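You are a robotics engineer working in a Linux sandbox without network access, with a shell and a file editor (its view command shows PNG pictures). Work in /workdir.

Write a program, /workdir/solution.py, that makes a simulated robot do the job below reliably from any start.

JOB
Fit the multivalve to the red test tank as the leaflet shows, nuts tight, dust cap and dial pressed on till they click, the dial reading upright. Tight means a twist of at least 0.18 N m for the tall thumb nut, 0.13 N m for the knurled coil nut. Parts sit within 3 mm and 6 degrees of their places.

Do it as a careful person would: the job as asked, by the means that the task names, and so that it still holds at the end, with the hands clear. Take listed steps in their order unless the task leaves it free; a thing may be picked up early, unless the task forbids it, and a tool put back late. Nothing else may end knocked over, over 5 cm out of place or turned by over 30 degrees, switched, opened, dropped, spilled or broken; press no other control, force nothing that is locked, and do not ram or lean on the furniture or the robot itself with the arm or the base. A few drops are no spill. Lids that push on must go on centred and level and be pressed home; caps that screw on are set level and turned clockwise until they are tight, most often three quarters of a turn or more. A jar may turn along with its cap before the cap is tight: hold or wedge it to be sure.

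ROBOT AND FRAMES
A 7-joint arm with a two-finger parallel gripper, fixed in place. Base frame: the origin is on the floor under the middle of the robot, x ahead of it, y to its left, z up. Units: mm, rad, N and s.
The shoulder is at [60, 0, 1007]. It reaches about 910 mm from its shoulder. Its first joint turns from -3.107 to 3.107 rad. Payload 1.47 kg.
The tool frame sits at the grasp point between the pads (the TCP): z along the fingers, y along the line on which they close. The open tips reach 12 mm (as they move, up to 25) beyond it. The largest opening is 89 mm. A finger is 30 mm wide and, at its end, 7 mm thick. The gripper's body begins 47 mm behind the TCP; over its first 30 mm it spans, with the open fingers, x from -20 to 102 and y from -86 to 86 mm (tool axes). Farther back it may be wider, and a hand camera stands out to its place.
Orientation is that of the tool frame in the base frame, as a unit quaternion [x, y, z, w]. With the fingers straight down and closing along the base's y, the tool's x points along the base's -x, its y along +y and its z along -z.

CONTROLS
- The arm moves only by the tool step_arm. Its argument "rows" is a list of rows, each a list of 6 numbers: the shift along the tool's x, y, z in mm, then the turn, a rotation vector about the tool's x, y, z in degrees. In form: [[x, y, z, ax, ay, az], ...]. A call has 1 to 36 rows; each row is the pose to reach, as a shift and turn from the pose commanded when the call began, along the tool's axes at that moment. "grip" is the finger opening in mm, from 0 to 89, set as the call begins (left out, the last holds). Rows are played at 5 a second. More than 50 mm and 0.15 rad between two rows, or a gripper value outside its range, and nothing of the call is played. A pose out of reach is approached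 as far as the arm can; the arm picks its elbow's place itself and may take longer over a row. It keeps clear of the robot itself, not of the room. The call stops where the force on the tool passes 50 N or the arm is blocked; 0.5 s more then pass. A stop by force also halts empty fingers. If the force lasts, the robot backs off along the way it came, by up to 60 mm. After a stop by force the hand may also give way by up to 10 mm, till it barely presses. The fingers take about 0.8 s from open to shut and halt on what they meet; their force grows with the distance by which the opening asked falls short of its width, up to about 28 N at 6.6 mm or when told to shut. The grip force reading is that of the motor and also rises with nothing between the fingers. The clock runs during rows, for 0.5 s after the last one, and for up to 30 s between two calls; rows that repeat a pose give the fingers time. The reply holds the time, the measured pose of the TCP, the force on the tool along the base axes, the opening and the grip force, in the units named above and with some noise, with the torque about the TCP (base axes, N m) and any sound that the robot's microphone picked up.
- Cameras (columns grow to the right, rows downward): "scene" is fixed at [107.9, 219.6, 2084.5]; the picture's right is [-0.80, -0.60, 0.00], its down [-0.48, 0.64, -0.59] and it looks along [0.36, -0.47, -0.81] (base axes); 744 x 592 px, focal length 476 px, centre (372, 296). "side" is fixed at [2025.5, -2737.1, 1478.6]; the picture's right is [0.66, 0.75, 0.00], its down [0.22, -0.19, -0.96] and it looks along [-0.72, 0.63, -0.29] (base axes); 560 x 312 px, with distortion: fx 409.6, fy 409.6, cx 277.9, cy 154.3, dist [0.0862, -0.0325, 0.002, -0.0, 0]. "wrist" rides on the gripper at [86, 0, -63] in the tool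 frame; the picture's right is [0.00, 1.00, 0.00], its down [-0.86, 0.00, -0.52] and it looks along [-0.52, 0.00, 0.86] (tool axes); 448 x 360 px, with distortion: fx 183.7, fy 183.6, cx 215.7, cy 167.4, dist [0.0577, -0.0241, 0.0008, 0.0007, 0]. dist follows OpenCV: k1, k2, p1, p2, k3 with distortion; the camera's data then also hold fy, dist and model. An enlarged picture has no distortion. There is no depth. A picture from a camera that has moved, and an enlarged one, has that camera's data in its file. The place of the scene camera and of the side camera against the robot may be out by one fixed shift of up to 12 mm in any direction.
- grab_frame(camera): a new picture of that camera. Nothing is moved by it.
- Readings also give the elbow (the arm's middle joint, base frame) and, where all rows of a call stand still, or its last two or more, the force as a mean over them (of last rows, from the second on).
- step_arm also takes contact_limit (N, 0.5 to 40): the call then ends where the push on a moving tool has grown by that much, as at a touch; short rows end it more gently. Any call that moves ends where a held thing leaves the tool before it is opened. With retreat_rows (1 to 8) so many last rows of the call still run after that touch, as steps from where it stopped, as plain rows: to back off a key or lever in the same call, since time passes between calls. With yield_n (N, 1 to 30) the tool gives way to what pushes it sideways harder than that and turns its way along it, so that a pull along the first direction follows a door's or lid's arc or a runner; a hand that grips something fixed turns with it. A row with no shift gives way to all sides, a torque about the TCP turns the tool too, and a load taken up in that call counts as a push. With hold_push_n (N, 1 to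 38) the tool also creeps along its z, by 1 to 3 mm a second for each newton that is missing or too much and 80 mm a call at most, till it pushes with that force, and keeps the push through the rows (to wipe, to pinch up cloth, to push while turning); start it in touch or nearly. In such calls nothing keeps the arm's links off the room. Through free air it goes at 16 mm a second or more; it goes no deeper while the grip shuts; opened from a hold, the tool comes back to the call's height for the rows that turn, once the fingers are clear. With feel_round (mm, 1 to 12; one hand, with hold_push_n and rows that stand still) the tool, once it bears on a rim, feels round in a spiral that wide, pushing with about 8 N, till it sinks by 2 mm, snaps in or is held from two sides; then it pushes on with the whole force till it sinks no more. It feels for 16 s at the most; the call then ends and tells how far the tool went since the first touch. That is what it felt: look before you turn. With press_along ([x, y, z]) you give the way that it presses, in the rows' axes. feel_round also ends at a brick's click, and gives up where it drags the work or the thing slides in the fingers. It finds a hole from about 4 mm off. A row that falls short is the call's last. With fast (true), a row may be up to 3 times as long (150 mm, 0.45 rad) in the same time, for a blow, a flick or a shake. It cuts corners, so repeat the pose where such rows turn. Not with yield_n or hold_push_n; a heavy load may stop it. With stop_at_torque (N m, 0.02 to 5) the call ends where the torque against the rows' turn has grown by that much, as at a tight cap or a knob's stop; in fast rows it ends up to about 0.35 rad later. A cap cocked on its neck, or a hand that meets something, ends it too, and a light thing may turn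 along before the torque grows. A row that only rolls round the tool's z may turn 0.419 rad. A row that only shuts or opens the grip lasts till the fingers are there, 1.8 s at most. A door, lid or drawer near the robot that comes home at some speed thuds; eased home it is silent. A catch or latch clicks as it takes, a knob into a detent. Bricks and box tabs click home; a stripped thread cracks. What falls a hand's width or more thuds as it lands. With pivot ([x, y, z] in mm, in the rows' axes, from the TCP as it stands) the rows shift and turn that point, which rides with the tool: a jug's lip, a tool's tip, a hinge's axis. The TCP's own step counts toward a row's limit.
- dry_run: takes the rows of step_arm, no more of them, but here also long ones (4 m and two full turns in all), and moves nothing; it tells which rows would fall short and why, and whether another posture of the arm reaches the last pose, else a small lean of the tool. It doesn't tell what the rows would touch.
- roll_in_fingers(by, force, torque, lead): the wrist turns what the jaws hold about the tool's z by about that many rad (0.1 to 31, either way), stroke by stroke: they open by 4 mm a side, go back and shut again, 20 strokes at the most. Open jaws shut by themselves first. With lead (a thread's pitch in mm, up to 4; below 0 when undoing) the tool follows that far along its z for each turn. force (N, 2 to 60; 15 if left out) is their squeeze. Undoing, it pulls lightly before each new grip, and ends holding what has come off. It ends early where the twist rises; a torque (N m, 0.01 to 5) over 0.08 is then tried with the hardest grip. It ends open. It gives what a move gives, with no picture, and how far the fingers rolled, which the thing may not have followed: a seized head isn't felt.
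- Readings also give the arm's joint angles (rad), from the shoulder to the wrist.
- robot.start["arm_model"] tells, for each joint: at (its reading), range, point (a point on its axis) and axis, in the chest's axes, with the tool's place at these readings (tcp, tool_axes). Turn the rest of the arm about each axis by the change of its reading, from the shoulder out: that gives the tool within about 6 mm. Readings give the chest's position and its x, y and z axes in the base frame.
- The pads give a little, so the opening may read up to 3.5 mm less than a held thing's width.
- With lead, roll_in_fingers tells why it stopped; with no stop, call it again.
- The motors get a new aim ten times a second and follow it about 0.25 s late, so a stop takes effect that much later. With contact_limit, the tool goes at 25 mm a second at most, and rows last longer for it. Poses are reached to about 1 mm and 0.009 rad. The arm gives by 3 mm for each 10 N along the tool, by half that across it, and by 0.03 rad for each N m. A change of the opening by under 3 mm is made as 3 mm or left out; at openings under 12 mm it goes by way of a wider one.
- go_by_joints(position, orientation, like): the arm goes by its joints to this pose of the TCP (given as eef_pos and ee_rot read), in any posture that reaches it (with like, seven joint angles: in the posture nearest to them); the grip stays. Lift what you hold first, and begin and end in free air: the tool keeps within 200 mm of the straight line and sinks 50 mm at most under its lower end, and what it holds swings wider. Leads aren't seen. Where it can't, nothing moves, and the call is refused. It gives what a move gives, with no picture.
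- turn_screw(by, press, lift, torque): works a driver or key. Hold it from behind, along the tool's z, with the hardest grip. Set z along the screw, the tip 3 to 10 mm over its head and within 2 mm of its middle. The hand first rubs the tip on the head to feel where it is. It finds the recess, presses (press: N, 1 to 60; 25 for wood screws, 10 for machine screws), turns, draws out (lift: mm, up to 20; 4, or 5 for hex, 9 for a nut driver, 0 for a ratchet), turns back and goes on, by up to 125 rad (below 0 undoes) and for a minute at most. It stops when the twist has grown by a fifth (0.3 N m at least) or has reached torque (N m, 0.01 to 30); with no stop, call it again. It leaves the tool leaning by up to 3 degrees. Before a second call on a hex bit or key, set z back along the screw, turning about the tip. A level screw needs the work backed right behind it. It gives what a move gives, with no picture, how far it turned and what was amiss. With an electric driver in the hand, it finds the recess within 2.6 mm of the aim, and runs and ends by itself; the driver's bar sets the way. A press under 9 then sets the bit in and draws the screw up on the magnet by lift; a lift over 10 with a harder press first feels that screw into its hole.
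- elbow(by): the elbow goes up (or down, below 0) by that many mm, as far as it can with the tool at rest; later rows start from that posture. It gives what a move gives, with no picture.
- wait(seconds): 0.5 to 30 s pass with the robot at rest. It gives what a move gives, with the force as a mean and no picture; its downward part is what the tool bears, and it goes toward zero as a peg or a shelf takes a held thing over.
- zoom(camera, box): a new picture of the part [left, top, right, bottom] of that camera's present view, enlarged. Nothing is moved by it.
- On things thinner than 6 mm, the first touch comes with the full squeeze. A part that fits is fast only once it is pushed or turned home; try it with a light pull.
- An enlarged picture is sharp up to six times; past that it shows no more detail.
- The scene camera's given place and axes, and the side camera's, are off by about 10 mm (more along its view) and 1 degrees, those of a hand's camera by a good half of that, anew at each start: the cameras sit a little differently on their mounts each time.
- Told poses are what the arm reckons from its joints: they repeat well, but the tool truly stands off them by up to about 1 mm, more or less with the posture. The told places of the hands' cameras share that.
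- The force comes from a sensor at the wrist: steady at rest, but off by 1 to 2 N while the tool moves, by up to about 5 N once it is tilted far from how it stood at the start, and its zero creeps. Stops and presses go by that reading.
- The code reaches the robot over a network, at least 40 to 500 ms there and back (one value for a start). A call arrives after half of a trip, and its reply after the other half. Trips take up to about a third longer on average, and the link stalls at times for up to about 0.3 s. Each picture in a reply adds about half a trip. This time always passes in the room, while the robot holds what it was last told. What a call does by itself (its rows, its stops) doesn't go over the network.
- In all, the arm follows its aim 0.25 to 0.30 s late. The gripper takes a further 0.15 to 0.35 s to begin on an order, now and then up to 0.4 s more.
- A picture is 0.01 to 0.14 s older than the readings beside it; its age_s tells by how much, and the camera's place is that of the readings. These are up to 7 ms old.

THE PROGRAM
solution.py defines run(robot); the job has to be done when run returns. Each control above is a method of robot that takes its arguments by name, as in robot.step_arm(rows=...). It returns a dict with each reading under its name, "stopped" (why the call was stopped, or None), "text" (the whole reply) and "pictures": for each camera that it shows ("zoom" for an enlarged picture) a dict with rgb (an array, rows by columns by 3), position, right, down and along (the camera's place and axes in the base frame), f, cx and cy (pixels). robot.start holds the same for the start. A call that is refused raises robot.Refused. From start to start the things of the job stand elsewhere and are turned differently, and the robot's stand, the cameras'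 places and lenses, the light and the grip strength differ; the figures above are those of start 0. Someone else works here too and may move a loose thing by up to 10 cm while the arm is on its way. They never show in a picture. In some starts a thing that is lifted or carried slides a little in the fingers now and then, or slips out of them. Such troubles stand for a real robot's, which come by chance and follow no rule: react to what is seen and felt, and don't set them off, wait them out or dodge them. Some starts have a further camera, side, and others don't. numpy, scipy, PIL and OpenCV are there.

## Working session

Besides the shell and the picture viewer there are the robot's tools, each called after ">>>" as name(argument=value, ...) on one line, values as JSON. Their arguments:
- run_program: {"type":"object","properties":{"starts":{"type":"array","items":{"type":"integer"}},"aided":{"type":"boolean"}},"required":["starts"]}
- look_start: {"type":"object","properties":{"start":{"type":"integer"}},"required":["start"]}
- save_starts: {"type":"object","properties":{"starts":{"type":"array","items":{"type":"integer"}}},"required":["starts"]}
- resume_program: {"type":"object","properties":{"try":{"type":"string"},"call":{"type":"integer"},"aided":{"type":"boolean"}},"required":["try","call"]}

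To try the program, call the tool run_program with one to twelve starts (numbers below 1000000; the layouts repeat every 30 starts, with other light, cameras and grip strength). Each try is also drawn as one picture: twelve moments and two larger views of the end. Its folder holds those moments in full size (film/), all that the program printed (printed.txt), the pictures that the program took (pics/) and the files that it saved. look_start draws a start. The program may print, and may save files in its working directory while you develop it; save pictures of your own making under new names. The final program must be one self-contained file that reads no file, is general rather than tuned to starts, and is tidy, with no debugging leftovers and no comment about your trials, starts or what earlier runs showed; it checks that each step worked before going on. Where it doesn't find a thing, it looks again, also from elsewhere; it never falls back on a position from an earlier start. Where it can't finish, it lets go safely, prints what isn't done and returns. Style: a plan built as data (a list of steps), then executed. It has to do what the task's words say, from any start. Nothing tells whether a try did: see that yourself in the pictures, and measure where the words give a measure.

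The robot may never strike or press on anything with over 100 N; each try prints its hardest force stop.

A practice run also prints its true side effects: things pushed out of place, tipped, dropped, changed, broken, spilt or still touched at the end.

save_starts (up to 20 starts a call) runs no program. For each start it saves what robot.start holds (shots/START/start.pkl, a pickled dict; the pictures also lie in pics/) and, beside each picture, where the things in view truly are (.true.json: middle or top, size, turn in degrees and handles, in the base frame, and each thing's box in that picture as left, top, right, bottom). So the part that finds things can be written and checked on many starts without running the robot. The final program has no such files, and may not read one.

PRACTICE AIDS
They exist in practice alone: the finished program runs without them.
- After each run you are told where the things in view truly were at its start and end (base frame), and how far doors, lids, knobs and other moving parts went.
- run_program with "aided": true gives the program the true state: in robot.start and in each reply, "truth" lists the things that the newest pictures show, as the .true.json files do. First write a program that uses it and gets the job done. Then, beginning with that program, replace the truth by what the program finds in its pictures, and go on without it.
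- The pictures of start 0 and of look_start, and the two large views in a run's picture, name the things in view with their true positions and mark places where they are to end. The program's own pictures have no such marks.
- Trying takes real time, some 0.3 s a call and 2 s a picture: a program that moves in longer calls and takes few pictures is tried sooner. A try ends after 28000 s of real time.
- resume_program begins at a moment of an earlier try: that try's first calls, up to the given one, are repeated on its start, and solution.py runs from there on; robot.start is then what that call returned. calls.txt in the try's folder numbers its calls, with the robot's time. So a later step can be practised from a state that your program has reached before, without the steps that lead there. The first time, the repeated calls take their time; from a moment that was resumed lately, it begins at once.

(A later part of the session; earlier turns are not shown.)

>>> run_program(starts=[210,221,223,214,227,228], aided=true)

```text
start 210: the program ran to its end; ended at 1025 s after 510 calls; force stops 0; side effects: none; picture: runs/062_start210/film.png
truly, at the start (base frame, mm): seal ring middle [746.0, -152.0, 753.0], turned -45.0 degrees; multivalve middle [908.0, -88.0, 799.0], turned -45.0 degrees; valve coil middle [575.0, 217.0, 754.0], turned 79.0 degrees; tall thumb nut middle [773.0, -60.0, 753.0], turned 175.0 degrees; tall thumb nut middle [595.0, 118.0, 753.0], turned -162.0 degrees; dust cap middle [450.0, 61.0, 748.0], turned -84.0 degrees; level dial middle [644.0, 150.0, 748.0], turned 41.0 degrees; knurled coil nut middle [576.0, 6.0, 747.0], turned -159.0 degrees
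truly, at the end (base frame, mm): seal ring middle [729.0, 34.0, 812.0], turned -46.0 degrees; multivalve middle [708.0, 234.0, 770.0], turned -144.0 degrees; valve coil middle [575.0, 217.0, 754.0], turned 79.0 degrees; tall thumb nut middle [649.0, -90.0, 752.0], turned 21.0 degrees; tall thumb nut middle [595.0, 118.0, 753.0], turned -162.0 degrees; dust cap middle [450.0, 61.0, 748.0], turned -84.0 degrees; level dial middle [644.0, 150.0, 748.0], turned 41.0 degrees; knurled coil nut middle [576.0, 6.0, 747.0], turned -159.0 degrees; multivalve leaflet middle [967.0, 117.0, 873.0], turned -37.0 degrees
Not done: multivalve on the studs, first thumb nut tight, second thumb nut tight, dust cap clicked on, dial clicked on upright, coil on its post, coil nut tight

start 221: the program ran to its end; ended at 389 s after 186 calls; force stops 0; side effects: none; picture: runs/062_start221/film.png
truly, at the start (base frame, mm): seal ring middle [485.0, 420.0, 753.0], turned 0.0 degrees; multivalve middle [554.0, 580.0, 799.0], turned 0.0 degrees; valve coil middle [162.0, 675.0, 754.0], turned -133.0 degrees; tall thumb nut middle [217.0, 566.0, 753.0], turned -176.0 degrees; tall thumb nut middle [157.0, 588.0, 753.0], turned -138.0 degrees; dust cap middle [187.0, 453.0, 748.0], turned -35.0 degrees; level dial middle [488.0, 487.0, 748.0], turned 9.0 degrees; knurled coil nut middle [176.0, 383.0, 747.0], turned -118.0 degrees
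truly, at the end (base frame, mm): seal ring middle [341.0, 540.0, 812.0], turned 0.0 degrees; multivalve middle [344.0, 540.0, 810.0], turned 0.0 degrees; valve coil middle [162.0, 675.0, 754.0], turned -133.0 degrees; tall thumb nut middle [217.0, 566.0, 753.0], turned -176.0 degrees; tall thumb nut middle [157.0, 588.0, 753.0], turned -138.0 degrees; dust cap middle [187.0, 453.0, 748.0], turned -35.0 degrees; level dial middle [488.0, 487.0, 748.0], turned 9.0 degrees; knurled coil nut middle [176.0, 383.0, 747.0], turned -118.0 degrees; multivalve leaflet middle [301.0, 865.0, 873.0], turned 2.0 degrees
Not ok end

start 223: the program ran to its end; ended at 251 s after 119 calls; force stops 0; side effects: mv coil nut on the floor; picture: runs/062_start223/film.png
truly, at the start (base frame, mm): seal ring middle [640.0, -46.0, 753.0], turned -45.0 degrees; multivalve middle [802.0, 19.0, 799.0], turned -45.0 degrees; valve coil middle [553.0, 218.0, 754.0], turned 55.0 degrees; tall thumb nut middle [418.0, 196.0, 753.0], turned 112.0 degrees; tall thumb nut middle [641.0, 278.0, 753.0], turned -116.0 degrees; dust cap middle [526.0, 336.0, 748.0], turned -143.0 degrees; level dial middle [476.0, 151.0, 748.0], turned 30.0 degrees; knurled coil nut middle [526.0, 17.0, 747.0], turned 109.0 degrees
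truly, at the end (base frame, mm): multivalve middle [626.0, 138.0, 810.0], turned -45.0 degrees; valve coil middle [553.0, 218.0, 754.0], turned 55.0 degrees; tall thumb nut middle [418.0, 196.0, 753.0], turned 112.0 degrees; tall thumb nut middle [641.0, 278.0, 753.0], turned -116.0 degrees; dust cap middle [526.0, 336.0, 748.0], turned -143.0 degrees; level dial middle [476.0, 151.0, 748.0], turned 30.0 degrees; knurled coil nut middle [353.0, -1151.0, 12.0], turned -67.0 degrees; multivalve leaflet middle [811.0, 356.0, 873.0], turned -39.0 degrees
Not ok end

start 214: the program ran to its end; ended at 601 s after 328 calls; force stops 0; side effects: mv valve on the floor; picture: runs/062_start214/film.png
truly, at the start (base frame, mm): seal ring middle [635.0, -46.0, 753.0], turned -46.0 degrees; multivalve middle [802.0, 18.0, 799.0], turned -45.0 degrees; valve coil middle [458.0, 159.0, 754.0], turned 13.0 degrees; tall thumb nut middle [527.0, 277.0, 753.0], turned 89.0 degrees; tall thumb nut middle [622.0, 342.0, 753.0], turned -141.0 degrees; dust cap middle [586.0, 308.0, 748.0], turned -178.0 degrees; level dial middle [708.0, 231.0, 748.0], turned -45.0 degrees; knurled coil nut middle [494.0, 227.0, 747.0], turned 142.0 degrees
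truly, at the end (base frame, mm): seal ring middle [623.0, 142.0, 812.0], turned -42.0 degrees; multivalve middle [-91.0, -341.0, 30.0], turned -45.0 degrees; valve coil middle [458.0, 159.0, 754.0], turned 13.0 degrees; tall thumb nut middle [527.0, 277.0, 753.0], turned 89.0 degrees; tall thumb nut middle [622.0, 342.0, 753.0], turned -141.0 degrees; dust cap middle [586.0, 308.0, 748.0], turned -178.0 degrees; level dial middle [708.0, 231.0, 748.0], turned -45.0 degrees; knurled coil nut middle [494.0, 227.0, 747.0], turned 142.0 degrees; multivalve leaflet middle [869.0, 324.0, 873.0], turned -51.0 degrees
Not done: multivalve on the studs, first thumb nut tight, second thumb nut tight, dust cap clicked on, dial clicked on upright, coil on its post, coil nut tight

start 227: the program ran to its end; ended at 259 s after 121 calls; force stops 0; side effects: none; picture: runs/062_start227/film.png
truly, at the start (base frame, mm): seal ring middle [674.0, -11.0, 753.0], turned -50.0 degrees; multivalve middle [837.0, 54.0, 799.0], turned -45.0 degrees; valve coil middle [479.0, 258.0, 754.0], turned 155.0 degrees; tall thumb nut middle [568.0, 282.0, 753.0], turned 170.0 degrees; tall thumb nut middle [400.0, 201.0, 753.0], turned 20.0 degrees; dust cap middle [589.0, 51.0, 748.0], turned -36.0 degrees; level dial middle [528.0, 74.0, 748.0], turned 52.0 degrees; knurled coil nut middle [676.0, 329.0, 747.0], turned 25.0 degrees
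truly, at the end (base frame, mm): multivalve middle [661.0, 175.0, 810.0], turned -45.0 degrees; valve coil middle [479.0, 258.0, 754.0], turned 155.0 degrees; tall thumb nut middle [568.0, 282.0, 753.0], turned 170.0 degrees; tall thumb nut middle [400.0, 201.0, 753.0], turned 20.0 degrees; dust cap middle [589.0, 51.0, 748.0], turned -36.0 degrees; level dial middle [528.0, 74.0, 748.0], turned 52.0 degrees; knurled coil nut middle [676.0, 329.0, 747.0], turned 25.0 degrees; multivalve leaflet middle [853.0, 417.0, 873.0], turned -56.0 degrees
Not ok end

start 228: the program ran to its end; ended at 1290 s after 483 calls; force stops 0; side effects: none; picture: runs/062_start228/film.png
truly, at the start (base frame, mm): seal ring middle [712.0, -255.0, 753.0], turned -48.0 degrees; multivalve middle [873.0, -194.0, 799.0], turned -45.0 degrees; valve coil middle [516.0, -41.0, 754.0], turned -120.0 degrees; tall thumb nut middle [718.0, 102.0, 753.0], turned -50.0 degrees; tall thumb nut middle [622.0, -249.0, 753.0], turned -161.0 degrees; dust cap middle [476.0, 27.0, 748.0], turned 87.0 degrees; level dial middle [577.0, 91.0, 748.0], turned 10.0 degrees; knurled coil nut middle [797.0, 27.0, 747.0], turned 48.0 degrees
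truly, at the end (base frame, mm): seal ring middle [692.0, -71.0, 812.0], turned -45.0 degrees; multivalve middle [695.0, -74.0, 810.0], turned -45.0 degrees; valve coil middle [516.0, -41.0, 754.0], turned -120.0 degrees; tall thumb nut middle [718.0, 102.0, 753.0], turned -50.0 degrees; tall thumb nut middle [622.0, -249.0, 753.0], turned -161.0 degrees; dust cap middle [476.0, 27.0, 748.0], turned 87.0 degrees; level dial middle [577.0, 91.0, 748.0], turned 10.0 degrees; multivalve leaflet middle [926.0, 127.0, 873.0], turned -53.0 degrees
Not ok end
```

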